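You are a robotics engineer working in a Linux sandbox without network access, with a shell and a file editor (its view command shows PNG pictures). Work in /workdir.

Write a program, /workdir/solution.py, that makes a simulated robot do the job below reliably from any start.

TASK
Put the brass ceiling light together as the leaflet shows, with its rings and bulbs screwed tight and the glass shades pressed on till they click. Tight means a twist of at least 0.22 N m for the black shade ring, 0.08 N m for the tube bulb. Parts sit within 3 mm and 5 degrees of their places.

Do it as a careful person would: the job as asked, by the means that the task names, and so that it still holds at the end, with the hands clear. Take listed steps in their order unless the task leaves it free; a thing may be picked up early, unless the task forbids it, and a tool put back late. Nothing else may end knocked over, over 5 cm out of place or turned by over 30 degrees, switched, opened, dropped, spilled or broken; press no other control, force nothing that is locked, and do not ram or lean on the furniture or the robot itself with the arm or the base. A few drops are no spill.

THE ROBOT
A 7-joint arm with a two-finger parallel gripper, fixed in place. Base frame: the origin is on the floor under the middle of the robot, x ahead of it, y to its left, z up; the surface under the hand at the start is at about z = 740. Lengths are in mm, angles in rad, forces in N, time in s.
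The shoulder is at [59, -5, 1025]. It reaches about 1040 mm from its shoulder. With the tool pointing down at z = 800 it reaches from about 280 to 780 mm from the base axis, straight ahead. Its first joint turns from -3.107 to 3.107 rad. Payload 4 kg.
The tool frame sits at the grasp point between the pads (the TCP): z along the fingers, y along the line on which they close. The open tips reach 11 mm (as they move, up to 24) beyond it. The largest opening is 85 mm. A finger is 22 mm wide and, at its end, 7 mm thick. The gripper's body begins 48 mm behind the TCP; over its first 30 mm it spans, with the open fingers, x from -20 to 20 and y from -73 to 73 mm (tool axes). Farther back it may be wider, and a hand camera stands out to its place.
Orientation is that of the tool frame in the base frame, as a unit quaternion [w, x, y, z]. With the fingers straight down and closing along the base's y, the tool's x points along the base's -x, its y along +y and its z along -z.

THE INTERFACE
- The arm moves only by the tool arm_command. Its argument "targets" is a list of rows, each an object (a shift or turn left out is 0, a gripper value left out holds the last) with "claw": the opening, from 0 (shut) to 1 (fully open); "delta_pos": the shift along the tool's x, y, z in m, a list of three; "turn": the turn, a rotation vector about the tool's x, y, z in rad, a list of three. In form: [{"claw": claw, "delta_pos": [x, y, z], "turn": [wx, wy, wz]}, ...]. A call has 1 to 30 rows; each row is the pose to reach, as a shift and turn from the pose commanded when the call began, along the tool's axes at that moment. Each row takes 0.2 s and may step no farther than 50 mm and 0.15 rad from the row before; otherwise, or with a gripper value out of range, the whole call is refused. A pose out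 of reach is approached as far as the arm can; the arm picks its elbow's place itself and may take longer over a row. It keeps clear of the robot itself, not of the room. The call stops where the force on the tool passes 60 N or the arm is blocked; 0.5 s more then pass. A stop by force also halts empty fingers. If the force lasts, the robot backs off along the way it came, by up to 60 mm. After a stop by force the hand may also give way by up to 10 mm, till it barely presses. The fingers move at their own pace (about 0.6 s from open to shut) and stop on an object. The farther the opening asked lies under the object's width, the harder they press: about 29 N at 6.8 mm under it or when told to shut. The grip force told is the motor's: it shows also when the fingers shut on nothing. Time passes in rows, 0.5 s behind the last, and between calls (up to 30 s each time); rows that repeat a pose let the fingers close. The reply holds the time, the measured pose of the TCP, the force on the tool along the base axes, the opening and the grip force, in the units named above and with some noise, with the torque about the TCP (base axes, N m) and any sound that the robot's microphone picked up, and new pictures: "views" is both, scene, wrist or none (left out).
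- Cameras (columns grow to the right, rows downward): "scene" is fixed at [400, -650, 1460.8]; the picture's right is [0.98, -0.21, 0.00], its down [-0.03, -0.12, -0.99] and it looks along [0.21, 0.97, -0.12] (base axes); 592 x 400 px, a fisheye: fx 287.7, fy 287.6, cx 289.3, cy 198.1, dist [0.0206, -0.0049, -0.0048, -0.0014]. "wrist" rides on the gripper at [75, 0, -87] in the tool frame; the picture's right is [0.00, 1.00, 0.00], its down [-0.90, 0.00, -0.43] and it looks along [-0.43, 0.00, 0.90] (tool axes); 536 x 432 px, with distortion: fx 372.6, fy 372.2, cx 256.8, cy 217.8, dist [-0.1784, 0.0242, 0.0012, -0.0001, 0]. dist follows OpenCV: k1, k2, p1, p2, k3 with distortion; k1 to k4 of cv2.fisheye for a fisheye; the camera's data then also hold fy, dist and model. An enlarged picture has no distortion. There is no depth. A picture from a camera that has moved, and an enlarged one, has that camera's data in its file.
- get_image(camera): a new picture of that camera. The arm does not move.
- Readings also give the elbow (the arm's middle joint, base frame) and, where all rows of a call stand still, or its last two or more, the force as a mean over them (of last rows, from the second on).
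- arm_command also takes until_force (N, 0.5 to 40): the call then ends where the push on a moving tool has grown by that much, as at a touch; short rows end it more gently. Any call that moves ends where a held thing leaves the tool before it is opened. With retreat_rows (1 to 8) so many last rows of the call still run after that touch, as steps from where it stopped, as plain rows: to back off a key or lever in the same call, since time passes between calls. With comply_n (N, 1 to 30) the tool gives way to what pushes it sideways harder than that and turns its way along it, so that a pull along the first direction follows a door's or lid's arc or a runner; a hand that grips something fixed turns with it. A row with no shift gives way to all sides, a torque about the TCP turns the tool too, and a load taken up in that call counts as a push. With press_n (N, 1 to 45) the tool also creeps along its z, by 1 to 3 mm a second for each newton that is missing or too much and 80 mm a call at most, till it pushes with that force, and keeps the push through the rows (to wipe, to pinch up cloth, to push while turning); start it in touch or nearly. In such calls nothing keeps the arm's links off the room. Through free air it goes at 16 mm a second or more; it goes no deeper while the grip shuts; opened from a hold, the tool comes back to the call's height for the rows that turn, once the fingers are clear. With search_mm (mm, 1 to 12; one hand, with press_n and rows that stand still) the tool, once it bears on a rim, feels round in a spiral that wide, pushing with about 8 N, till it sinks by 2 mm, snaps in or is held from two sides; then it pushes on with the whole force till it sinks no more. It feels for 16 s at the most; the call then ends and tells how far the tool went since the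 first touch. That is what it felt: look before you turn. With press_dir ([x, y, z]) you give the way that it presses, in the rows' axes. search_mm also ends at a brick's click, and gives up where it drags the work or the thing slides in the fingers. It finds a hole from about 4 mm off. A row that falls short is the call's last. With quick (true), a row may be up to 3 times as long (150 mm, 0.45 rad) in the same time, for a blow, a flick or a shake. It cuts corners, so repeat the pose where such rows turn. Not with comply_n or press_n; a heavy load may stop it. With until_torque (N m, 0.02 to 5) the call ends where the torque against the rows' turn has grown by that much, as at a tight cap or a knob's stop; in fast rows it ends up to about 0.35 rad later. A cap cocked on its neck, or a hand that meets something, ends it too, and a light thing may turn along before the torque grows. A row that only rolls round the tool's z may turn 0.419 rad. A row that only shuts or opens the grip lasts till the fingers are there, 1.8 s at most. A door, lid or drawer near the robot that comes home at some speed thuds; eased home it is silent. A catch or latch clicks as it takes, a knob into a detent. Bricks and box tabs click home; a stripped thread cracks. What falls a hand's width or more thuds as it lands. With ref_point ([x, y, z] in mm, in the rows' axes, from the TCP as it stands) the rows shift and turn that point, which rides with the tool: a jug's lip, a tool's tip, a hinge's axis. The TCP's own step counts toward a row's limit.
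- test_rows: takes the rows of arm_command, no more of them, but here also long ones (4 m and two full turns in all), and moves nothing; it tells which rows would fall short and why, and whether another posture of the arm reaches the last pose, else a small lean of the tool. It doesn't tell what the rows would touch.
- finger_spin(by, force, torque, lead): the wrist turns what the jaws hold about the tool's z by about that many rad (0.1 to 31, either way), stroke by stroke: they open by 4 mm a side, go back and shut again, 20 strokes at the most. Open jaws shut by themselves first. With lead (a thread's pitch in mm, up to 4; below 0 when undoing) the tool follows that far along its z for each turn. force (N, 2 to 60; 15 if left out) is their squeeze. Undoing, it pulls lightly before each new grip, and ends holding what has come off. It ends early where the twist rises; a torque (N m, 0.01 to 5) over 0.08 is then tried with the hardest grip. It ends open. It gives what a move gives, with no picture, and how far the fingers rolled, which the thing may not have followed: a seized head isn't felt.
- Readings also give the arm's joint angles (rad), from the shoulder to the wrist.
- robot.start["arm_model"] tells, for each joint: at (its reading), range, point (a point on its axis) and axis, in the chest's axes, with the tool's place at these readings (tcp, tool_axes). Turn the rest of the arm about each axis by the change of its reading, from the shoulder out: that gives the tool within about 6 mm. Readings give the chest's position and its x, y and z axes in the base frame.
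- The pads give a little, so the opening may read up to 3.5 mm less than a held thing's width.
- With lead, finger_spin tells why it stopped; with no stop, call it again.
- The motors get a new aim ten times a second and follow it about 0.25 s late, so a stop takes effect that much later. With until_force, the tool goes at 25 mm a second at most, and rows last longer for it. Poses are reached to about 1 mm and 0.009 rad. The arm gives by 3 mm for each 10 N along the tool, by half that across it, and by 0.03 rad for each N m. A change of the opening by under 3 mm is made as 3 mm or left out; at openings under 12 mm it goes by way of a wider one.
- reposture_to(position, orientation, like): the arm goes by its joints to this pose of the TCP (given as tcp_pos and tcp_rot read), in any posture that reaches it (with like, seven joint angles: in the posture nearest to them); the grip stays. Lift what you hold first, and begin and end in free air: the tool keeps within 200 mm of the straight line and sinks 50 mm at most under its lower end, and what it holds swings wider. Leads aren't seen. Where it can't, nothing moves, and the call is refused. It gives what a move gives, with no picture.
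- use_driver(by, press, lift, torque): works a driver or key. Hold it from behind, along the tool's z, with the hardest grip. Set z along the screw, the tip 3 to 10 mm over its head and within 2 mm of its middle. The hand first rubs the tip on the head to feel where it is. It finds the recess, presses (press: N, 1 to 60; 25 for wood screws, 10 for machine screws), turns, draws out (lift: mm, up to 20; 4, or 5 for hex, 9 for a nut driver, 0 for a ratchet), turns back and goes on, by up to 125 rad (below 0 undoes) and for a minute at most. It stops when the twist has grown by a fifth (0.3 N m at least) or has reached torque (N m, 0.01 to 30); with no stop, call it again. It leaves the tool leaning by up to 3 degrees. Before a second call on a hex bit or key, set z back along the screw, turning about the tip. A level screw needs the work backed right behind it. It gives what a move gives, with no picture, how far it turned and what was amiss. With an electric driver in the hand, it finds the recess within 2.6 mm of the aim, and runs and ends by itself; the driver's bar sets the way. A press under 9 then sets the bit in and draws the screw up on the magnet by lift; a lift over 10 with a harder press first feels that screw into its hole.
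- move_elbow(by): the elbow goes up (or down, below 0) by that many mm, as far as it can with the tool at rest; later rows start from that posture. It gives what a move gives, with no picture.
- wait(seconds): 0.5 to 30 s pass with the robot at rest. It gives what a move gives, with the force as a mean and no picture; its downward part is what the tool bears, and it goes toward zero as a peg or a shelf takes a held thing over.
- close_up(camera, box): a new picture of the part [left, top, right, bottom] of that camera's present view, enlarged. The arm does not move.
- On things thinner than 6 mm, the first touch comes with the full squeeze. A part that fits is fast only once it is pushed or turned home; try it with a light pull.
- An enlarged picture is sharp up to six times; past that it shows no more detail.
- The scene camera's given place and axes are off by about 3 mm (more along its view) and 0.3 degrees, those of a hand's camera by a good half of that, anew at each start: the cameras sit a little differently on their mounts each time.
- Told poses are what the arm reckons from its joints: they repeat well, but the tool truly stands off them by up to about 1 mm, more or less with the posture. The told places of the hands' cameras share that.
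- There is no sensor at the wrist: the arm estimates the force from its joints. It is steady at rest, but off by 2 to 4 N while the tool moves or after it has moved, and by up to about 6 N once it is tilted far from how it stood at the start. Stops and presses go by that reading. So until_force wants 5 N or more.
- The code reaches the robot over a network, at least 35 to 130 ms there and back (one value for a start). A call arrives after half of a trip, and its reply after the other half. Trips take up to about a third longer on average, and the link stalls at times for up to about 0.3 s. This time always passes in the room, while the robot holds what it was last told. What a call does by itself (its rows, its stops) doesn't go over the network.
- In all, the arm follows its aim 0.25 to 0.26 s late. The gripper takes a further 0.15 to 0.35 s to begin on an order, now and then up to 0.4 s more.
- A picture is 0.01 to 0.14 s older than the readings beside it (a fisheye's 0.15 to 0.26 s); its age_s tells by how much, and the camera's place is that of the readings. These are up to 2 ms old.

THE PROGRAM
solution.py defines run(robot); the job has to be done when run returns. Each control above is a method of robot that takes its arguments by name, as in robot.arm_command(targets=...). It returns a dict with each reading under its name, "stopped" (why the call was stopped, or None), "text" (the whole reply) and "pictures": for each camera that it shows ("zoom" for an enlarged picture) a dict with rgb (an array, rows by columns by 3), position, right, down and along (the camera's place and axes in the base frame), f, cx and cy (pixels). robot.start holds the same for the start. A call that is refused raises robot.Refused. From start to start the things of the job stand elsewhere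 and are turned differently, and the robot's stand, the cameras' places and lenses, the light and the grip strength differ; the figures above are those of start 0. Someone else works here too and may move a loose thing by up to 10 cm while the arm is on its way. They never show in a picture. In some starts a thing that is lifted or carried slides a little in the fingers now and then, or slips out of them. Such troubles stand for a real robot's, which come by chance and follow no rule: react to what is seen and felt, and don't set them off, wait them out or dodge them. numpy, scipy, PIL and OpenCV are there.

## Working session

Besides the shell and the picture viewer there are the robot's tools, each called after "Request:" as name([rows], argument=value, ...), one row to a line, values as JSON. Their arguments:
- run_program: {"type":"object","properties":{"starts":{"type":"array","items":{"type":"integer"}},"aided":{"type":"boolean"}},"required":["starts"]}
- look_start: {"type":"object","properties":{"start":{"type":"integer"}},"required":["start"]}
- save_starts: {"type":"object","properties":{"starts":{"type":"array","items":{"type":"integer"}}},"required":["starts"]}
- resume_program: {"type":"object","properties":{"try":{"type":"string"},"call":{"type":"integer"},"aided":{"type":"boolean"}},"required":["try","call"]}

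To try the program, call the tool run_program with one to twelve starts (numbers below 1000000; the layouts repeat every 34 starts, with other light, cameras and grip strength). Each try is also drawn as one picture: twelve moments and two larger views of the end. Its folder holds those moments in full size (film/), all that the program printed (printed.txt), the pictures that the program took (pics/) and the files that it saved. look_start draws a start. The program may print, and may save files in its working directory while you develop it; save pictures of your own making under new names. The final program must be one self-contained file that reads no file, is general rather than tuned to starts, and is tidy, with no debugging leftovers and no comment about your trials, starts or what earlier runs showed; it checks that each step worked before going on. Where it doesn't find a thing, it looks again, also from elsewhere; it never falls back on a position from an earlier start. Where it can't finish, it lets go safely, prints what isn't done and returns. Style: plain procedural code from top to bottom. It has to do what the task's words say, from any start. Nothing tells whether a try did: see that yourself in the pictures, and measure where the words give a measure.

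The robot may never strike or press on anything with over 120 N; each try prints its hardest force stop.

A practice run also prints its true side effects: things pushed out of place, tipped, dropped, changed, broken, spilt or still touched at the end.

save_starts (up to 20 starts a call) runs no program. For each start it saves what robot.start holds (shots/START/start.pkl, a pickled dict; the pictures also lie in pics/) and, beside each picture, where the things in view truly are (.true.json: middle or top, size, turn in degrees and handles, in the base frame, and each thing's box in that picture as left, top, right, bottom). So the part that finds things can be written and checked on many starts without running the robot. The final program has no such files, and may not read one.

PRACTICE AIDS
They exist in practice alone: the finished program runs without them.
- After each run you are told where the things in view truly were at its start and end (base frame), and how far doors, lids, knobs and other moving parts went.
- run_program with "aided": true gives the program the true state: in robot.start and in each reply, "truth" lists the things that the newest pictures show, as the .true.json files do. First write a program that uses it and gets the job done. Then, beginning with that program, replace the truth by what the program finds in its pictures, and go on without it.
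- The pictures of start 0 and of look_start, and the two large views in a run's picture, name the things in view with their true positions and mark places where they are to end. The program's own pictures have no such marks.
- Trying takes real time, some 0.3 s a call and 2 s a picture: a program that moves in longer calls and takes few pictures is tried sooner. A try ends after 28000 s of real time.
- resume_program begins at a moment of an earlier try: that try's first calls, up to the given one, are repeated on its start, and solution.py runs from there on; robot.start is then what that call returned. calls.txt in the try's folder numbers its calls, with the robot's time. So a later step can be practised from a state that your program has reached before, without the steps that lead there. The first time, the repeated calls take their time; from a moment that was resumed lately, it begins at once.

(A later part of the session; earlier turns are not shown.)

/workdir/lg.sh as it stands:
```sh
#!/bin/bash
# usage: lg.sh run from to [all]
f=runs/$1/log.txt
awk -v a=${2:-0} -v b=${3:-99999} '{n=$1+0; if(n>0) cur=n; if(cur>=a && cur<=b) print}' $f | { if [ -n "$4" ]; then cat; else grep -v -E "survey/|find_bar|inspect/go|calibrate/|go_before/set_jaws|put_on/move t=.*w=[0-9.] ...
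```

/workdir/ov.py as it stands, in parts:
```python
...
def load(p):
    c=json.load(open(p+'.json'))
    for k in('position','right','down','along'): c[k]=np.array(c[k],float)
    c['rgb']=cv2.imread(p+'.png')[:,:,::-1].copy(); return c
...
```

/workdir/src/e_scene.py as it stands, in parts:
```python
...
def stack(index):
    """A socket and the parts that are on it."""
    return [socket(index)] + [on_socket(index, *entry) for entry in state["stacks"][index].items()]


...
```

```bash
cd /workdir && W=210 ./lg.sh 029_start269 0 400 all | grep -v -E "survey/|find_bar|calibrate/" | head -150; cat tmp/mock.py
```

```text
 1 move t=1 p=[159.9, 430.6, 1100.1] F=[-0.1, -0.1, 1.3] w=85.1 
 3 go/travel t=8 p=[192.7, 496.1, 1170.6] F=[1.1, 2.1, 1.8] w=85.1 
 5 go/travel t=11 p=[322.7, 500.6, 1120.9] F=[0.1, 2.3, 0.6] w=85.1 
 7 go/travel t=15 p=[389.7, 209.1, 1109.8] F=[-0.2, 0.9, 1.4] w=85.1 
 9 go/travel t=18 p=[238.1, 372.5, 1109.4] F=[0.9, -0.7, 1.1] w=85.1 
 11 go/travel REFUSED reposture_to it found no way there; nothing moved
 12 travel t=20 p=[138.7, 420.3, 1109.9] F=[1.9, 1.4, -1.0] w=85.1 
 13 travel REFUSED reposture_to it found no way there; nothing moved
 14 travel/move t=22 p=[26.0, 441.6, 1110.0] F=[-0.4, 1.9, -0.4] w=85.1 
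 16 go/travel REFUSED reposture_to it found no way there; nothing moved
 17 travel t=24 p=[-11.3, 501.6, 1103.9] F=[0.6, 1.9, 0.7] w=85.1 
 18 travel REFUSED reposture_to it found no way there; nothing moved
 19 travel/move t=26 p=[-55.4, 556.0, 1101.6] F=[0.6, 2.0, 0.5] w=85.1 
 21 go/travel t=29 p=[191.9, 525.0, 1100.9] F=[1.5, 2.3, -0.5] w=85.1 
 23 go/travel t=32 p=[401.4, 387.9, 1101.4] F=[-0.4, 1.3, -0.3] w=85.1 
 25 go/travel t=35 p=[529.5, 176.0, 1101.7] F=[-0.5, 1.2, -0.3] w=85.1 
 27 go/travel t=39 p=[651.2, 349.7, 1100.6] F=[0.2, 2.9, -1.1] w=85.1 
 29 go/travel t=42 p=[399.1, 621.4, 1101.1] F=[0.0, 0.4, 0.4] w=85.1 
 31 go/travel t=45 p=[47.0, 675.8, 1081.5] F=[1.2, 2.8, -2.1] w=85.1 
 33 go/travel t=74 p=[360.2, 573.3, 1020.7] F=[-0.7, 0.9, 1.0] w=85.1 
 35 go/travel t=80 p=[345.8, 544.6, 1018.3] F=[0.4, 1.0, -0.9] w=85.1 
 37 go/travel t=86 p=[349.2, 543.0, 1017.8] F=[-0.4, 1.4, -0.1] w=85.1 
 39 go/travel t=91 p=[364.4, 570.7, 1021.0] F=[-0.1, -0.5, 0.4] w=85.1 
forced flip [279.68 309.38 747.63] True
 41 lift/grip/go_before/set_jaws t=93 p=[364.4, 570.6, 1021.0] F=[-0.1, -0.4, 0.3] w=77.9 
 42 travel t=94 p=[363.0, 567.7, 1085.0] F=[-1.3, 0.9, -0.1] w=77.9 
 43 t=98 p=[697.0, 507.7, 1081.3] F=[0.5, 1.2, -0.9] w=77.9 
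 44 t=101 p=[816.9, 493.5, 1080.7] F=[0.5, 2.4, -2.3] w=78.5 
 45 t=104 p=[681.8, 462.5, 915.4] F=[2.2, 3.3, -1.6] w=77.9 
 46 t=107 p=[375.4, 257.5, 849.6] F=[-1.7, 2.6, 1.9] w=78.5 
 47 go/travel t=108 p=[356.6, 254.7, 814.6] F=[-1.2, 2.8, 2.6] w=77.9 
 48 lift/grip/move t=112 p=[287.7, 303.8, 761.1] F=[-1.0, 2.5, 1.2] w=77.9 uf8 
 49 lift/grip/set_jaws t=114 p=[287.7, 303.7, 761.4] F=[-0.8, 2.5, 1.2] w=56.4 
 50 lift/move t=118 p=[288.2, 303.8, 841.3] F=[-1.9, 3.0, -0.2] w=56.4 uf12 
 51 travel t=119 p=[304.3, 308.7, 872.8] F=[-0.7, 2.9, -0.1] w=56.4 
 52 t=122 p=[396.4, 519.5, 958.8] F=[-1.3, 5.1, -0.9] w=56.4 
 53 REFUSED reposture_to it found no way there; nothing moved
 54 t=124 p=[408.4, 570.8, 1032.0] F=[-0.6, 3.4, -2.8] w=56.4 
 55 t=125 p=[390.0, 581.4, 1090.0] F=[0.0, 2.6, -2.4] w=56.4 
 56 t=129 p=[255.7, 515.7, 1118.2] F=[1.3, 2.2, -3.3] w=56.4 
 57 t=132 p=[8.4, 343.6, 1104.3] F=[0.0, 3.3, -1.6] w=56.4 
 58 go/travel t=132 p=[7.7, 350.0, 1069.6] F=[0.5, 1.3, -0.1] w=56.4 
 59 lay_down/inspect/look t=133 p=[8.0, 350.2, 1069.7] F=[0.5, 1.5, -0.6] w=56.4 
 60 travel REFUSED reposture_to it found no way there; nothing moved
 61 REFUSED reposture_to it found no way there; nothing moved
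 62 move t=137 p=[3.9, 366.8, 1018.1] F=[0.9, 0.7, 0.5] w=56.4 
 63 REFUSED reposture_to it found no way there; nothing moved
 64 move t=139 p=[-0.6, 380.3, 963.1] F=[-0.1, 1.1, -0.6] w=56.4 
 65 travel REFUSED reposture_to it found no way there; nothing moved
 66 t=140 p=[-3.5, 384.2, 904.9] F=[-0.4, -0.8, -0.2] w=56.4 
 67 REFUSED reposture_to it found no way there; nothing moved
 68 move t=142 p=[-7.8, 381.5, 854.7] F=[-0.9, -0.1, 1.4] w=56.4 
 69 lay_down/move t=147 p=[-8.4, 381.4, 767.9] F=[-0.2, -1.4, 0.8] w=56.1 uf7 TOUCH r23
 70 lay_down/let_go/set_jaws t=148 p=[-8.4, 381.4, 767.9] F=[-0.1, -1.5, 0.9] w=74.2 
 71 lay_down/let_go/move t=149 p=[-45.0, 411.4, 804.7] F=[0.2, -1.0, 0.3] w=74.2 
forced flip [379.9 352.23 747.63] True
 72 lift/grip/go_before/set_jaws t=150 p=[-44.9, 411.4, 804.8] F=[0.2, -0.9, 0.7] w=78.5 
 73 travel t=152 p=[-56.0, 444.6, 893.6] F=[-0.3, 0.6, -0.2] w=78.5 
 74 t=156 p=[185.6, 407.3, 870.8] F=[-1.4, 0.8, 3.3] w=78.5 
 75 t=160 p=[482.8, 294.1, 906.0] F=[-0.6, 4.3, 1.4] w=78.5 
 76 go/travel t=162 p=[449.8, 288.6, 814.4] F=[-2.0, 3.2, 1.1] w=78.5 
 77 lift/grip/move t=166 p=[387.5, 345.6, 761.0] F=[-0.2, 2.2, 1.2] w=78.5 uf8 
 78 lift/grip/set_jaws t=168 p=[387.5, 345.3, 761.2] F=[-0.1, 2.6, 1.2] w=57.8 
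 79 lift/move t=172 p=[387.9, 345.5, 840.6] F=[-0.9, 2.3, -0.2] w=57.8 uf12 
 80 go/travel t=179 p=[373.5, 326.3, 1068.8] F=[-0.5, 2.4, -1.2] w=57.8 
 81 lay_down/inspect/look t=180 p=[373.6, 326.3, 1068.8] F=[-0.3, 2.3, -1.2] w=57.8 
 82 go/travel t=186 p=[420.2, 325.4, 854.8] F=[-1.3, 2.7, 0.3] w=57.8 
 83 lay_down/move t=192 p=[420.3, 325.4, 769.4] F=[-1.4, 1.4, 0.3] w=57.8 uf7 TOUCH r23
 84 lay_down/let_go/set_jaws t=193 p=[420.3, 325.5, 769.4] F=[-1.5, 1.4, 0.9] w=74.9 
 85 lay_down/let_go/move t=194 p=[464.7, 308.2, 806.5] F=[-1.4, 2.3, 0.2] w=74.9 
 87 travel t=197 p=[404.8, 408.7, 976.4] F=[-0.3, 2.1, 0.4] w=85.1 
 88 travel t=199 p=[293.0, 444.5, 1170.4] F=[0.0, 2.0, 0.2] w=85.1 
 90 go/travel t=202 p=[327.6, 498.3, 1120.8] F=[0.8, 1.2, -0.3] w=85.1 
 92 go/travel t=206 p=[390.7, 208.0, 1109.4] F=[-1.7, 0.8, 0.7] w=85.1 
 94 go/travel t=209 p=[239.1, 372.2, 1109.4] F=[0.3, 1.8, 1.1] w=85.1 
 96 go/travel REFUSED reposture_to it found no way there; nothing moved
 97 travel t=212 p=[140.1, 420.3, 1109.3] F=[-0.5, 1.3, 0.5] w=85.1 
 98 travel REFUSED reposture_to it found no way there; nothing moved
 99 travel/move t=214 p=[27.4, 441.2, 1110.0] F=[0.5, 0.4, 1.0] w=85.1 
 101 go/travel REFUSED reposture_to it found no way there; nothing moved
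 102 travel t=216 p=[-9.7, 501.5, 1104.0] F=[0.0, 1.1, 0.8] w=85.1 
 103 travel REFUSED reposture_to it found no way there; nothing moved
 104 travel/move t=217 p=[-55.0, 555.3, 1101.1] F=[1.2, 1.2, -0.1] w=85.1 
 106 go/travel t=220 p=[193.1, 524.9, 1099.9] F=[-0.2, 2.0, -0.6] w=85.1 
 108 go/travel t=224 p=[402.4, 386.8, 1100.7] F=[0.4, -0.2, -0.6] w=85.1 
 110 go/travel t=227 p=[530.4, 174.2, 1100.2] F=[0.3, 2.2, -0.6] w=85.1 
 112 go/travel t=231 p=[652.4, 347.4, 1100.9] F=[-0.7, -0.1, -1.8] w=85.1 
 114 go/travel t=234 p=[401.1, 620.6, 1100.9] F=[0.4, 2.0, -1.1] w=85.1 
 116 go/travel t=237 p=[49.6, 675.3, 1081.6] F=[0.5, 1.0, -0.8] w=85.1 
 118 pick/go_before/set_jaws t=263 p=[50.0, 675.5, 1081.2] F=[0.4, 1.1, -0.9] w=78.5 
 119 go/travel REFUSED reposture_to it found no way there; nothing moved
 120 travel t=265 p=[4.3, 555.6, 953.2] F=[-0.5, 1.5, -0.8] w=78.5 
 121 travel REFUSED reposture_to it found no way there; nothing moved
 122 REFUSED reposture_to it found no way there; nothing moved
 123 move t=267 p=[-9.0, 479.5, 901.7] F=[-0.5, 0.8, 0.6] w=78.5 
 124 REFUSED reposture_to it found no way there; nothing moved
 125 move t=268 p=[-13.9, 396.8, 860.6] F=[-0.8, 1.5, 0.7] w=78.5 
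 126 pick/look t=269 p=[-13.5, 397.2, 860.7] F=[-1.4, 1.6, 0.6] w=78.5 
 127 lift/grip/go_before/set_jaws t=270 p=[-13.5, 397.1, 860.7] F=[-1.3, 1.4, 0.6] w=78.5 
 128 travel REFUSED reposture_to it found no way there; nothing moved
 129 travel/move t=272 p=[-15.3, 411.7, 902.2] F=[-1.1, 1.5, 0.0] w=78.5 
 130 REFUSED reposture_to it found no way there; nothing moved
 131 REFUSED reposture_to it found no way there; nothing moved
 132 move t=274 p=[-125.6, 433.7, 887.9] F=[-0.4, 3.4, 0.7] w=78.5 
 133 REFUSED reposture_to it found no way there; nothing moved
 134 move t=276 p=[-207.7, 454.4, 883.6] F=[-0.1, 1.9, -0.1] w=78.5 
 135 REFUSED reposture_to it found no way there; nothing moved
 136 move t=279 p=[-273.1, 461.1, 876.9] F=[-1.2, 2.6, -1.0] w=78.5 
 137 travel REFUSED reposture_to it found no way there; nothing moved
 138 travel/move t=281 p=[-273.3, 474.9, 928.0] F=[-0.2, 2.8, -1.0] w=78.5 
 139 REFUSED reposture_to it found no way there; nothing moved
 140 REFUSED reposture_to it found no way there; nothing moved
 141 move t=283 p=[-335.0, 415.7, 904.8] F=[-0.2, 1.7, -0.1] w=78.5 
 142 REFUSED reposture_to it found no way there; nothing moved
 143 move t=286 p=[-386.9, 390.4, 903.0] F=[-1.2, 1.4, -0.7] w=78.5 
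 144 t=288 p=[-389.1, 267.8, 835.3] F=[-0.7, 2.5, 1.5] w=78.5 
 145 t=291 p=[-412.8, 230.1, 826.3] F=[-1.3, 2.1, 2.1] w=78.5 
 146 REFUSED reposture_to it found no way there; nothing moved
 147 move t=293 p=[-440.3, 292.4, 840.4] F=[-0.9, 1.9, 0.1] w=78.5 
 148 REFUSED reposture_to it found no way there; nothing moved
 149 travel REFUSED reposture_to it found no way there; nothing moved
 150 travel/move t=296 p=[-446.6, 307.5, 888.3] F=[-2.0, 2.2, 2.2] w=78.5 
 151 REFUSED reposture_to it found no way there; nothing moved
 152 REFUSED reposture_to it found no way there; nothing moved
 153 move t=299 p=[-414.4, 354.0, 836.4] F=[-1.3, 2.3, 0.3] w=78.5 
 154 REFUSED reposture_to it found no way there; nothing moved
 155 move t=301 p=[-329.3, 388.1, 801.0] F=[0.1, 2.6, -0.9] w=78.5 
 156 REFUSED reposture_to it found no way there; nothing moved
 157 REFUSED reposture_to it found no way there; nothing moved
 158 move t=304 p=[-262.2, 368.8, 765.9] F=[-0.9, 2.8, 1.1] w=79.2 
 159 REFUSED reposture_to it found no way there; nothing moved
 160 move t=305 p=[-195.6, 363.9, 767.8] F=[0.0, 1.9, -1.3] w=78.5 
 161 REFUSED reposture_to it found no way there; nothing moved
 162 REFUSED reposture_to it found no way there; nothing moved
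 163 move t=306 p=[-194.4, 363.2, 767.6] F=[0.4, 2.1, -1.6] w=78.5 ["out of reach, approached as far as the arm can: row 1 (row 1: the arm would meet the robot's body; short by 11.0 mm and 0.087 rad)"]
 165 travel REFUSED reposture_to it found no way there; nothing moved
 166 travel/move t=308 p=[-222.5, 371.7, 792.3] F=[0.4, 2.7, -1.6] w=85.1 
 167 t=312 p=[-291.4, 559.7, 857.1] F=[0.7, 4.4, -0.9] w=85.1 
 168 t=314 p=[-225.5, 692.9, 1004.5] F=[-0.6, 2.5, -0.2] w=85.1 
 169 t=318 p=[1.4, 675.7, 1108.1] F=[-0.5, 3.1, -0.5] w=85.1 
 170 t=321 p=[285.3, 429.6, 1219.8] F=[0.7, 2.2, -0.3] w=85.1 
 171 go/travel t=322 p=[293.0, 445.5, 1170.1] F=[0.9, 1.7, -0.6] w=85.1 
 173 go/travel t=325 p=[327.5, 498.5, 1120.1] F=[-0.3, 2.9, -1.4] w=85.1 
 175 go/travel t=329 p=[390.2, 208.0, 1109.4] F=[-1.2, 1.5, -1.0] w=85.1 
 177 go/travel t=332 p=[239.1, 372.1, 1109.1] F=[-0.2, 0.4, -2.2] w=85.1 
 179 go/travel REFUSED reposture_to it found no way there; nothing moved
 180 travel t=334 p=[140.4, 420.3, 1109.6] F=[0.9, 1.1, -1.2] w=85.1 
 181 travel REFUSED reposture_to it found no way there; nothing moved
 182 travel/move t=336 p=[27.8, 441.2, 1109.4] F=[0.0, -0.4, -0.4] w=85.1 
 184 go/travel REFUSED reposture_to it found no way there; nothing moved
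import pickle,sys,runpy,os,math,time,numpy as np,cv2
from scipy.spatial.transform import Rotation
os.chdir('/workdir'); sys.path.insert(0,'tmp')
from lay import things as truth
NAMES={'brass shade gallery':'gallery','black shade ring':'ring','tube bulb':'bulb','green glass shade':'shade','brass light bar':'bar','bulb rack':'rack','ceiling light leaflet':'leaflet'}
class Refused(Exception): pass
class Mock:
    Refused=Refused
    def __init__(s,n,G,faults=0):
        s.G=G; s.rng=np.random.default_rng(n); s.faults=faults
        s.start=pickle.load(open(f'/workdir/shots/{n}/start.pkl','rb')); s.pic0=s.start['pictures']['wrist']
        w,x,y,z=s.start['tcp_rot']; s.R=Rotation.from_quat([x,y,z,w]).as_matrix(); s.p=np.array(s.start['tcp_pos']); s.q=np.array(s.start['joint angles']); s.w=85.; s.t=0
        s.cam=s.R.T@(s.pic0['position']-s.p); s.ax=s.R.T@np.stack([s.pic0[k] for k in('right','down','along')],1)
        s.parts=[]; s.held=None; s.rack=s.leaf=None; H=G['heading']; UP=G['UP']
        os.chdir('/workdir')
        for t in truth(n):
            k=NAMES.get(t['name']); c=np.array(t['centre'],float); y=math.radians(t['yaw'])
            if k=='bar': s.bar=(np.r_[c[:2],740],y)
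            elif k=='rack': s.rack=(np.r_[c[:2],740],y+math.pi/2)
            elif k=='leaflet': s.leaf=(np.r_[c[:2],740],y+math.pi/2)
            elif k: 
                ly=t['tilt']>45; c[2]=740+(G['RADIUS'][k] if ly else G['LENGTH'][k]/2)
                s.parts.append({'kind':k,'c':c,'a':H(y+(math.pi/2+math.pi*s.rng.integers(2) if k=='shade' else 0)) if ly else UP})
        if s.leaf is None: a=round(G['bearing'](s.bar[0])/.785)*.785*(n%34 in(4,7,28,31)); s.leaf=(s.bar[0]+330*H(a),a)
        s.sock=[s.bar[0]+k*115*H(s.bar[1])+78*UP for k in(-1,0,1)]
    def render(s):
        G=s.G; H=G['heading']; UP=G['UP']; v={k:s.pic0[k] for k in('f','fy','cx','cy','dist')}; v['position']=s.p+s.R@s.cam; v['axes']=s.R@s.ax
        im=np.zeros((432,536,3),np.uint8); im[:]=(165,138,100); items=[]
        def poly(P,col,al=1):
            P=np.array(P); P=np.concatenate([np.linspace(a,b,8) for a,b in zip(P,np.roll(P,1,0))]) if len(P)<9 else P
            if ((P-v['position'])@v['axes'][:,2]).min()<10: return
            h=cv2.convexHull((G['project'](v,P)*16).astype(np.int32))
            if al==1: cv2.fillConvexPoly(im,h,col,cv2.LINE_AA,4)
            else: o=im.copy(); cv2.fillConvexPoly(o,h,col,cv2.LINE_AA,4); im[:]=o*al+im*(1-al)
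        def circ(c,a,r): return c+r*H(np.arange(0,6.28,.2))@G['turn_onto'](UP,a).T
        def cyl(c,a,lo,hi,r,col,top=None,al=1):
            poly(np.r_[circ(c+lo*a,a,r),circ(c+hi*a,a,r)],col,al)
            if top: poly(circ(c+(hi if (v['position']-c)@a>0 else lo)*a,a,r),top,al)
        def box(c,y,l,w,h,col):
            P=[c+i*l*H(y)+j*w*H(y+1.5708) for i,j in((1,1),(1,-1),(-1,-1),(-1,1))]
            poly(np.concatenate([np.linspace(a,b,9) for a,b in zip(P,np.roll(P,1,0))]+[np.array(P)+h*UP]),tuple(int(x*.8) for x in col)); poly(np.array(P)+h*UP,col)
        c,y=s.leaf; f=c-96*H(y)
        for k in range(6):
          for j in range(7): poly([f+(k+a)*(144*H(y)+265*UP)/6+(j+b-3.5)*60*H(y+1.5708) for a,b in((0,0),(1.02,0),(1.02,1.02),(0,1.02))],(150,143,128))
        box(*s.bar,165,40,26,(170,130,40))
        if s.rack:
            box(*s.rack,90,28,27,(50,70,130))
            for k in(-1,0,1): poly(circ(s.rack[0]+60*k*H(s.rack[1])+27*UP,UP,9.25),(10,10,10))
        L=[{'kind':'socket','c':c,'a':UP} for c in s.sock]+s.parts
        for t in sorted(L,key=lambda t:{'gallery':0,'socket':1,'ring':2,'bulb':3,'shade':4}[t['kind']]+10*(t is s.held)):
            c,a,k=t['c'],t['a'],t['kind']
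            if k=='socket': cyl(c,a,-23 if any(p.get('on') is not None and np.allclose(s.sock[p['on']],c) for p in s.parts) else -37,-2.5,14,(40,38,36)); poly(circ(c,a,12),(65,62,58)); poly(circ(c,a,9.25),(10,10,10))
            if k=='gallery': cyl(c,a,-7.5,.5,29,(130,95,25),(180,138,42)); cyl(c,a,.5,6,24,(120,90,25),(150,112,30)); poly(circ(c+7.5*a,a,22.5),(185,142,45)); poly(circ(c+7.5*a,a,14.5),(90,72,52))
            if k=='ring':
                cyl(c,a,-6.5,6.5,21,(35,33,30),(55,52,48)); poly(circ(c+6.5*a,a,16),(110,92,66) if 'on' not in t else (25,24,22))
                if 'on' in t and c[2]<806: poly(circ(s.sock[t['on']],a,12),(65,62,58)); poly(circ(s.sock[t['on']],a,9.25),(10,10,10))
            if k=='bulb':
                if 'on' not in t: cyl(c,a,-41,-30,6.8,(120,115,110)); cyl(c,a,-30,-23,8.2,(120,115,110))
                poly(np.concatenate([circ(c+z*a,a,r) for z,r in((-23,8),(-14,12.5),(31,12.5),(36,11),(40,7.5),(42.5,2))]),(152,120,75))
            if k=='shade': cyl(c,a,-60,60,29,(70,120,85),(90,140,100),.75)
        im=np.clip(im+s.rng.normal(0,1.5,im.shape),0,255).astype(np.uint8)
        return {**s.pic0,'rgb':im,'position':v['position'],'right':v['axes'][:,0],'down':v['axes'][:,1],'along':v['axes'][:,2]}
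    def reply(s,stopped=None,text='',views=None):
        x,y,z,w=Rotation.from_matrix(s.R).as_quat(); s.t+=2
        return {'t':s.t,'tcp_pos':np.round(s.p,1).tolist(),'tcp_rot':[w,x,y,z],'joint angles':s.q.tolist(),'grip_width':round(s.w,1),'contact_force':[0,0,0],'stopped':stopped,'text':text,'pictures':{'wrist':s.render()} if views else {}}
    rc=None
    def carry(s):
        if s.rc is not None: s.rack=(s.p+s.rc,s.rack[1])
        if s.held: s.held['c']=s.p+s.R@s.hc; s.held['a']=s.R@s.ha
    def floor(s):
        G=s.G; t=s.held; k=t['kind']
        if abs(t['a'][2])<.9: return 740+G['RADIUS'][k],None
        for i,c in enumerate(s.sock):
            d=np.linalg.norm((t['c']-np.sign(t['a'][2])*t['a']*G['LENGTH'][k]/2-c)[:2])
            if d<20: return (740+G['REST'][k]+G['LENGTH'][k]/2,i) if d<2.2 else (740+(78 if k!='shade' else 55)+G['LENGTH'][k]/2,None)
        return 740+G['LENGTH'][k]/2,None
    def drop(s):
        G=s.G;t=s.held; s.held=None; s.w=3.; k=t['kind']; ly=k in('bulb','shade')
        for _ in range(99):
            c=np.r_[t['c'][:2]+s.rng.normal(0,50,2),740+(G['RADIUS'][k] if ly else G['LENGTH'][k]/2)]
            if G['distance'](c,G['obstacles']())>60: break
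        t['c']=c; t['a']=G['heading'](s.rng.uniform(0,6.3)) if ly else G['UP']; print('  * dropped',k,c.round())
    def reposture_to(s,position,orientation,like):
        w,x,y,z=orientation; s.R=Rotation.from_quat([x,y,z,w]).as_matrix(); s.p=np.array(position); s.q=np.array(like); s.carry()
        if s.held and s.rng.random()<.04*s.faults: s.drop(); return s.reply('the held thing left the tool')
        if s.held and s.rng.random()<.06*s.faults: s.hc=s.hc+s.rng.normal(0,3,3)*(1,0,1); s.carry(); s.w-=3*(s.rng.random()<.4); print('  * slid',s.held['kind'],s.w)
        return s.reply()
    def arm_command(s,targets,views=None,until_force=None,press_n=None):
        G=s.G; p0,R0=s.p,s.R; assert 1<=len(targets)<=30; text=''; stop=None
        for row in targets:
            s.p=p0+R0@np.array(row.get('delta_pos',[0,0,0]))*1000; s.R=R0@Rotation.from_rotvec(row.get('turn',[0,0,0])).as_matrix(); s.carry()
            if 'claw' in row: s.claw(row['claw']*85)
            if s.held and until_force==7 and s.floor()[1] is not None and s.rng.random()<.006*s.faults:
                print('  * fell on socket',s.held['kind']); s.claw(85); s.w=3.; stop='the held thing left the tool'; break
            if s.held and until_force and s.p[2]<p0[2]-.5 and s.held['c'][2]<s.floor()[0]:
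                s.p=s.p+(s.floor()[0]-s.held['c'][2])*G['UP']; s.carry(); stop='push'; break
        if press_n and press_n>20 and s.held and s.held['kind']=='shade' and s.held['a'][2]>0: s.held['fast']=True; s.p=s.p-1.5*G['UP']*(s.held['c'][2]>849.5); s.carry(); text='heard: snap'
        s.q=G['exact_posture'](s.p,s.R,s.q)
        if np.linalg.norm(G['forward'](s.q)[0]-s.p)>2.5: print('  ! unreachable',s.p.round(),np.linalg.norm(G['forward'](s.q)[0]-s.p).round(1))
        return s.reply(stop,text,views)
    def between(s):
        G=s.G; return min(s.parts,key=lambda t:G['distance'](s.p+s.R[:,2]*(G['tip_reach'](2*G['RADIUS'][t['kind']])-3),[G['part_solid'](t)])-.1*G['RADIUS'][t['kind']])
    def claw(s,w):
        G=s.G
        if s.held and w>s.w:
            z,i=s.floor(); t=s.held; s.held=None
            if not t.get('fast'): t['c'][2]=z
            if i is not None: t['on']=i; t['c'][:2]=s.sock[i][:2]; t['a']=G['UP']*np.sign(t['a'][2])
            else: t.pop('on',0)
        if w<1:
            t=s.between()
            if G['distance'](s.p+s.R[:,2]*(G['tip_reach'](2*G['RADIUS'][t['kind']])-3),[G['part_solid'](t)])<2:
                s.held=t; s.hc=s.R.T@(t['c']-s.p)*(1,0,1); s.ha=s.R.T@t['a']; w=G['GRIP_WIDTH'][t['kind']]; s.carry()
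            elif s.rack and G['distance'](s.p+s.R[:,2]*18,[G['solid'](s.rack[0],G['rot_z'](s.rack[1]),(90,28,27))])<0: s.rc=s.rack[0]-s.p; w=56; print('  rack gripped')
        else: s.rc=None
        s.w=w
    def finger_spin(s,**k):
        G=s.G; t=s.between(); t['fast']=True; t['c'][2]=740+G['SEAT'][t['kind']]+G['LENGTH'][t['kind']]/2; s.p=s.p-7*G['UP']; return s.reply('the twist at the wrist rose to the torque asked for')
if __name__=='__main__':
  faults=int(sys.argv[1])
  for n in map(int,sys.argv[2:]):
    os.makedirs(f'/workdir/tmp/m{n}',exist_ok=True); os.chdir(f'/workdir/tmp/m{n}')
    if os.path.exists('shots.pkl'): os.remove('shots.pkl')
    G={}; exec(compile(open('/workdir/solution.py').read(),'solution.py','exec'),G)
    m=Mock(n,G,faults); os.chdir(f'/workdir/tmp/m{n}'); t0=time.time(); G['run'](m)
    print(n,'on',sum('on' in t for t in m.parts),'fast',sum('fast' in t for t in m.parts),'calls',m.t//2,'surveys',open('log.txt').read().count('find_bar/inspect/look')//2,round(time.time()-t0),'s',flush=True)
```

```bash
cd /workdir && ls runs/029_start269 runs/029_start269/film | head -40; grep -c REFUSED runs/02[78]*/log.txt; python3 - <<'E'
import pickle
s=pickle.load(open('shots/31/start.pkl','rb'))
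print({k:v for k,v in s.items() if k not in('pictures','text')})
print(s['pictures']['scene']['position'])
E
```

```text
runs/029_start269:
calls.txt
film
film.png
log.txt
pics
printed.txt
shots.pkl
solution.py

runs/029_start269/film:
00_0s.png
01_39s.png
02_85s.png
03_129s.png
04_166s.png
05_263s.png
06_332s.png
07_477s.png
08_615s.png
09_840s.png
10_981s.png
11_1126s.png
runs/027_start35/log.txt:1
runs/027_start38/log.txt:24
runs/027_start41/log.txt:2
runs/027_start43/log.txt:0
runs/027_start47/log.txt:1
runs/027_start58/log.txt:0
runs/027_start61/log.txt:2
runs/027_start62/log.txt:2
runs/027_start64/log.txt:1
runs/027_start65/log.txt:11
runs/028_start204/log.txt:0
runs/028_start206/log.txt:0
runs/028_start207/log.txt:1
runs/028_start209/log.txt:2
runs/028_start210/log.txt:1
runs/028_start212/log.txt:0
runs/028_start214/log.txt:1
runs/028_start215/log.txt:0
runs/028_start216/log.txt:2
runs/028_start218/log.txt:2
runs/028_start219/log.txt:3
runs/028_start220/log.txt:1
{'stopped': None, 't': 0.0, 'tcp_pos': [433.0, 305.4, 1070.8], 'tcp_rot': [0.001, -0.001, 1.0, 0.0], 'contact_force': [0.0, 0.0, 0.0], 'moment': [0.0, 0.0, 0.0], 'grip_width': 85.3, 'grasp_force': 0.0, 'joint angles': [0.627, 0.415, -0.093, 1.251, 0.038, 1.475, 2.428], 'elbow': [200.1, 94.9, 1410.2], 'chest position': [-0.1, 0.0, 1024.8], 'chest axes': [[1.0, 0.0, 0.0], [0.0, 1.0, 0.0], [0.0, 0.0, 1.0]], 'arm_model': {'at': [0.62692, 0.41609, -0.09198, 1.2514, 0.03805, 1.47428, 2.4281], 'range': [[-3.05433, 3.05433], [-2.19911, 2.19911], [-3.05433, 3.05433], [0.03491, 2.53073], [-3.05433, 3.05433], [-2.04204, 2.04204], [-3.05433, 3.05433]], 'point': [[60.0, 0.0, -128.4], [63.2, -4.4, 0.0], [135.8, 40.4, 192.4], [200.4, 95.1, 385.1], [353.0, 235.9, 365.6], [432.5, 305.1, 355.5], [432.7, 305.4, 188.1]], 'axis':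 [[0.0, 0.0, 1.0], [-0.5867, 0.8098, 0.0], [-0.3273, -0.2371, -0.9147], [-0.6523, 0.7571, 0.0371], [-0.7519, -0.6524, 0.0949], [-0.6555, 0.7552, -0.0008], [-0.0017, -0.0004, 1.0]], 'slides': [False, False, False, False, False, False, False], 'tcp': [432.9, 305.4, 46.0], 'tool_axes': [[-1.0, -0.0012, -0.0017], [-0.0012, 1.0, 0.0004], [0.0017, 0.0004, -1.0]]}}
[ 220.   500.  1460.8]
```

View /workdir/runs/029_start269/film.png

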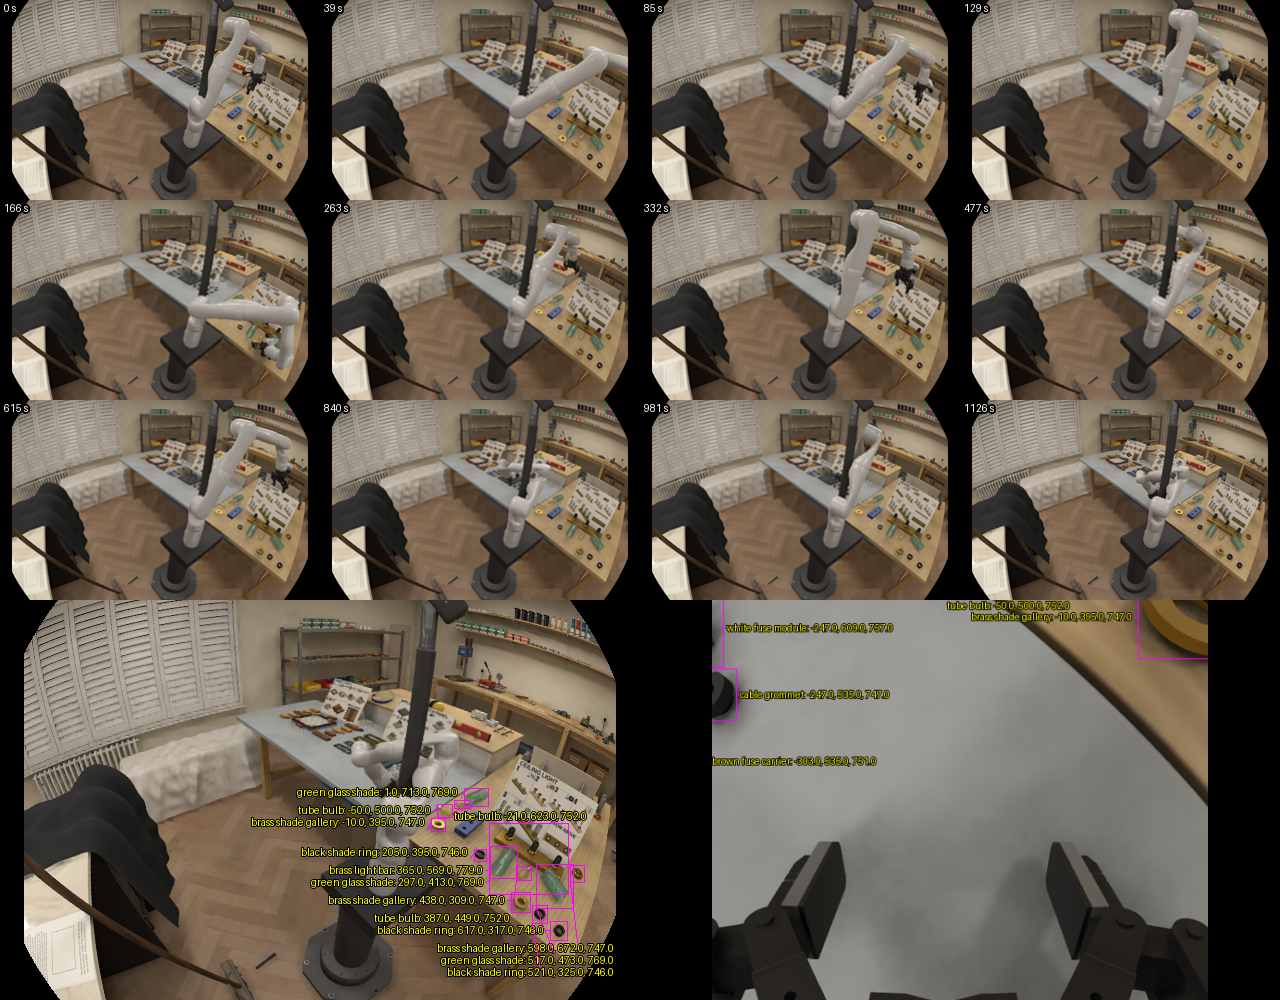

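```bash
cd /workdir && python3 - <<'E'
import cv2,numpy as np,glob
fs=['runs/027_start38','runs/027_start65','runs/028_start204','runs/028_start209','runs/027_start41','runs/027_start62']
ims=[cv2.imread(f+'/film/00_0s.png') for f in fs]
print([i.shape for i in ims])
cv2.imwrite('tmp/mast.png',np.vstack([np.hstack(ims[:3]),np.hstack(ims[3:])]))
E
for f in runs/02[78]*/log.txt; do echo $f; grep -B1 -A1 REFUSED $f | grep -v '^--' | sed -E 's/F=.*//; s/reposture_to it found no way there; nothing moved//' | awk '{printf "%s | ", $0} END{print ""}' | tr -s ' ' | cut -c1-420; done
```

```text
[(400, 640, 3), (400, 640, 3), (400, 640, 3), (400, 640, 3), (400, 640, 3), (400, 640, 3)]
runs/027_start35/log.txt
 246 t=990 p=[787.9, -37.2, 1041.4] | 247 REFUSED | 248 t=992 p=[682.0, -10.3, 1041.8] | 
runs/027_start38/log.txt
 351 fasten/press/reach_around/set_jaws t=1300 p=[281.2, 415.5, 876.8] | 352 travel REFUSED | 353 t=1301 p=[286.9, 394.0, 971.1] | 354 REFUSED | 355 move t=1303 p=[293.5, 351.2, 1047.9] | 377 t=1356 p=[252.3, 635.4, 874.7] | 378 REFUSED | 379 t=1357 p=[240.9, 556.7, 859.6] | 380 REFUSED | 381 move t=1359 p=[215.6, 481.7, 894.5] | 382 go/travel REFUSED | 383 travel REFUSED | 384 travel/move t=1360 p=[232.3, 432.4, 857
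runs/027_start41/log.txt
 471 travel t=1584 p=[393.2, 258.5, 975.8] | 472 REFUSED | 473 t=1586 p=[461.4, 329.4, 1020.9] | 474 t=1588 p=[486.8, 365.0, 1083.0] | 475 REFUSED | 476 t=1590 p=[469.9, 360.1, 1131.3] | 
runs/027_start43/log.txt

runs/027_start47/log.txt
 316 t=1272 p=[651.5, 322.2, 958.2] | 317 REFUSED | 318 t=1274 p=[609.5, 259.1, 953.0] | 
runs/027_start58/log.txt

runs/027_start61/log.txt
 354 t=1327 p=[645.8, -44.2, 1034.5] | 355 REFUSED | 356 t=1329 p=[641.8, -60.9, 974.4] | 357 t=1331 p=[646.4, -57.8, 961.8] | 358 REFUSED | 359 t=1333 p=[657.3, -56.4, 998.9] | 
runs/027_start62/log.txt
 388 t=1371 p=[754.7, 195.7, 1016.1] | 389 REFUSED | 390 t=1373 p=[673.3, 203.0, 982.2] | 391 REFUSED | 392 move t=1374 p=[583.1, 190.6, 990.8] | 
runs/027_start64/log.txt
 379 t=1364 p=[696.6, -376.1, 898.5] | 380 REFUSED | 381 t=1366 p=[643.6, -329.1, 882.3] | 
runs/027_start65/log.txt
 12 assemble/survey/inspect/look t=22 p=[29.4, 441.3, 1109.3] | 13 go/travel REFUSED | 14 travel t=23 p=[-8.7, 500.8, 1104.9] | 15 travel REFUSED | 16 travel/move t=24 p=[-53.4, 556.6, 1101.6] | 189 take_part/pick/go_before/set_jaws t=692 p=[331.1, 504.2, 1049.2] | 190 go/travel REFUSED | 191 travel t=695 p=[159.7, 575.4, 952.5] | 192 travel REFUSED | 193 t=696 p=[60.3, 584.9, 906.3] | 194 REFUSED | 195 move t=698 p=
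runs/028_start204/log.txt

runs/028_start206/log.txt

runs/028_start207/log.txt
 343 t=1321 p=[685.7, 238.0, 953.1] | 344 REFUSED | 345 t=1323 p=[634.9, 180.9, 949.2] | 
runs/028_start209/log.txt
 317 t=1248 p=[697.3, -190.7, 950.9] | 318 REFUSED | 319 t=1250 p=[642.5, -138.8, 947.8] | 433 t=1520 p=[748.3, 258.9, 876.9] | 434 REFUSED | 435 t=1522 p=[681.6, 219.2, 865.2] | 
runs/028_start210/log.txt
 391 t=1372 p=[697.7, -86.4, 1099.5] | 392 REFUSED | 393 t=1374 p=[709.7, -63.1, 1052.7] | 
runs/028_start212/log.txt

runs/028_start214/log.txt
 360 travel t=1305 p=[554.5, -52.4, 988.0] | 361 travel REFUSED | 362 t=1310 p=[554.1, -53.2, 999.2] | 
runs/028_start215/log.txt

runs/028_start216/log.txt
 403 t=1431 p=[704.1, 341.5, 924.2] | 404 REFUSED | 405 t=1433 p=[653.4, 310.4, 900.4] | 406 REFUSED | 407 move t=1435 p=[587.4, 281.9, 905.7] | 
runs/028_start218/log.txt
 178 travel t=655 p=[433.8, 122.0, 885.4] | 179 travel REFUSED | 180 t=660 p=[477.2, 19.8, 890.1] | 381 t=1364 p=[675.6, 54.2, 1065.0] | 382 REFUSED | 383 t=1366 p=[696.0, 29.8, 1029.8] | 
runs/028_start219/log.txt
 329 t=1279 p=[705.5, 188.5, 1002.3] | 330 REFUSED | 331 t=1280 p=[662.7, 149.4, 986.5] | 414 travel t=1470 p=[685.9, -64.6, 1005.4] | 415 travel REFUSED | 416 t=1474 p=[685.9, -56.0, 1018.7] | 488 t=1635 p=[672.2, 199.4, 1075.7] | 489 REFUSED | 490 t=1637 p=[632.9, 189.8, 1068.7] | 
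runs/028_start220/log.txt
 470 travel t=1573 p=[699.9, -224.7, 1006.3] | 471 REFUSED | 472 t=1575 p=[708.5, -113.1, 1017.6] | 
```

View /workdir/tmp/mast.png

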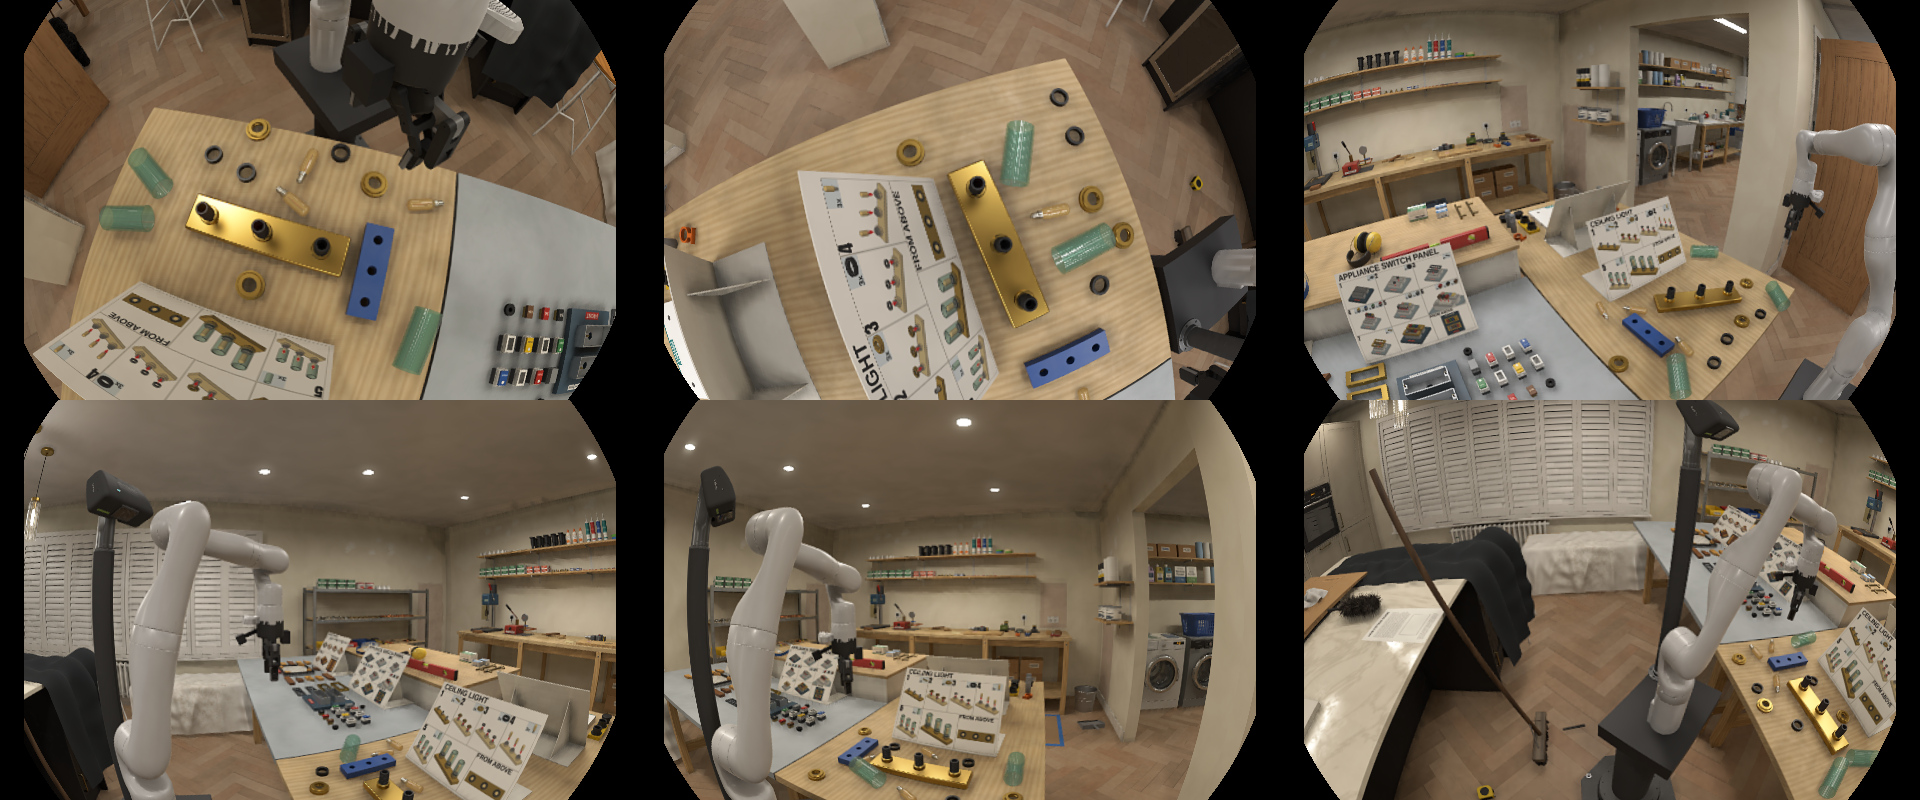

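```bash
cd /workdir && python3 - <<'E'
import pickle,numpy as np,cv2
ims=[]
for n in (5,7,28,62,65,31,41,13):
    s=pickle.load(open(f'shots/{n}/start.pkl','rb')); p=s['pictures']['scene']
    print(n,p['position'],p['along'].round(2),p['rgb'].shape,s['chest position'])
    im=cv2.cvtColor(p['rgb'],cv2.COLOR_RGB2BGR).copy()
    def proj(P):
        L=(P-p['position'])@np.stack([p['right'],p['down'],p['along']],1)
        K=np.array([[p['f'],0,p['cx']],[0,p['fy'],p['cy']],[0,0,1]])
        return cv2.fisheye.projectPoints(L[None].astype(float),np.zeros(3),np.zeros(3),K,np.array(p['dist'],float))[0][0],L[:,2]
    for xy,col in (((0,180),(0,0,255)),((-50,180),(0,255,0)),((0,130),(255,0,0))):
        px,d=proj(np.array([[*xy,z] for z in range(750,1601,50)],float))
        for (u,v),dd in zip(px,d):
            if dd>0: cv2.circle(im,(int(u),int(v)),2,col,-1)
    ims.append(cv2.resize(im,(592,400)))
cv2.imwrite('tmp/mast.png',np.vstack([np.hstack(ims[:3]),np.hstack([ims[3],ims[6],ims[7]])]))
E
```

```text
5 [  50.   500.  1460.8] [ 0.38 -0.79 -0.48] (400, 592, 3) [0.2, 0.3, 1024.7]
7 [  50.   650.  1460.8] [ 0.65  0.12 -0.75] (400, 592, 3) [-0.2, 0.1, 1024.8]
28 [ 220.  -500.  1460.8] [ 0.67  0.21 -0.71] (400, 592, 3) [-0.1, -0.1, 1024.8]
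62 [ 220.  -500.  1460.8] [-0.55  0.65 -0.52] (400, 592, 3) [0.1, 0.0, 1024.8]
65 [ 400.   650.  1300.8] [ 0.15 -0.05 -0.99] (400, 592, 3) [-0.0, 0.2, 1024.9]
31 [ 220.   500.  1460.8] [ 0.12  0.1  -0.99] (400, 592, 3) [-0.1, 0.0, 1024.8]
41 [ 220.  -500.  1300.8] [ 0.47  0.88 -0.  ] (400, 592, 3) [-0.1, 0.1, 1024.8]
13 [ 400.   500.  1300.8] [ 0.7  -0.09 -0.71] (400, 592, 3) [0.1, -0.1, 1024.7]
```

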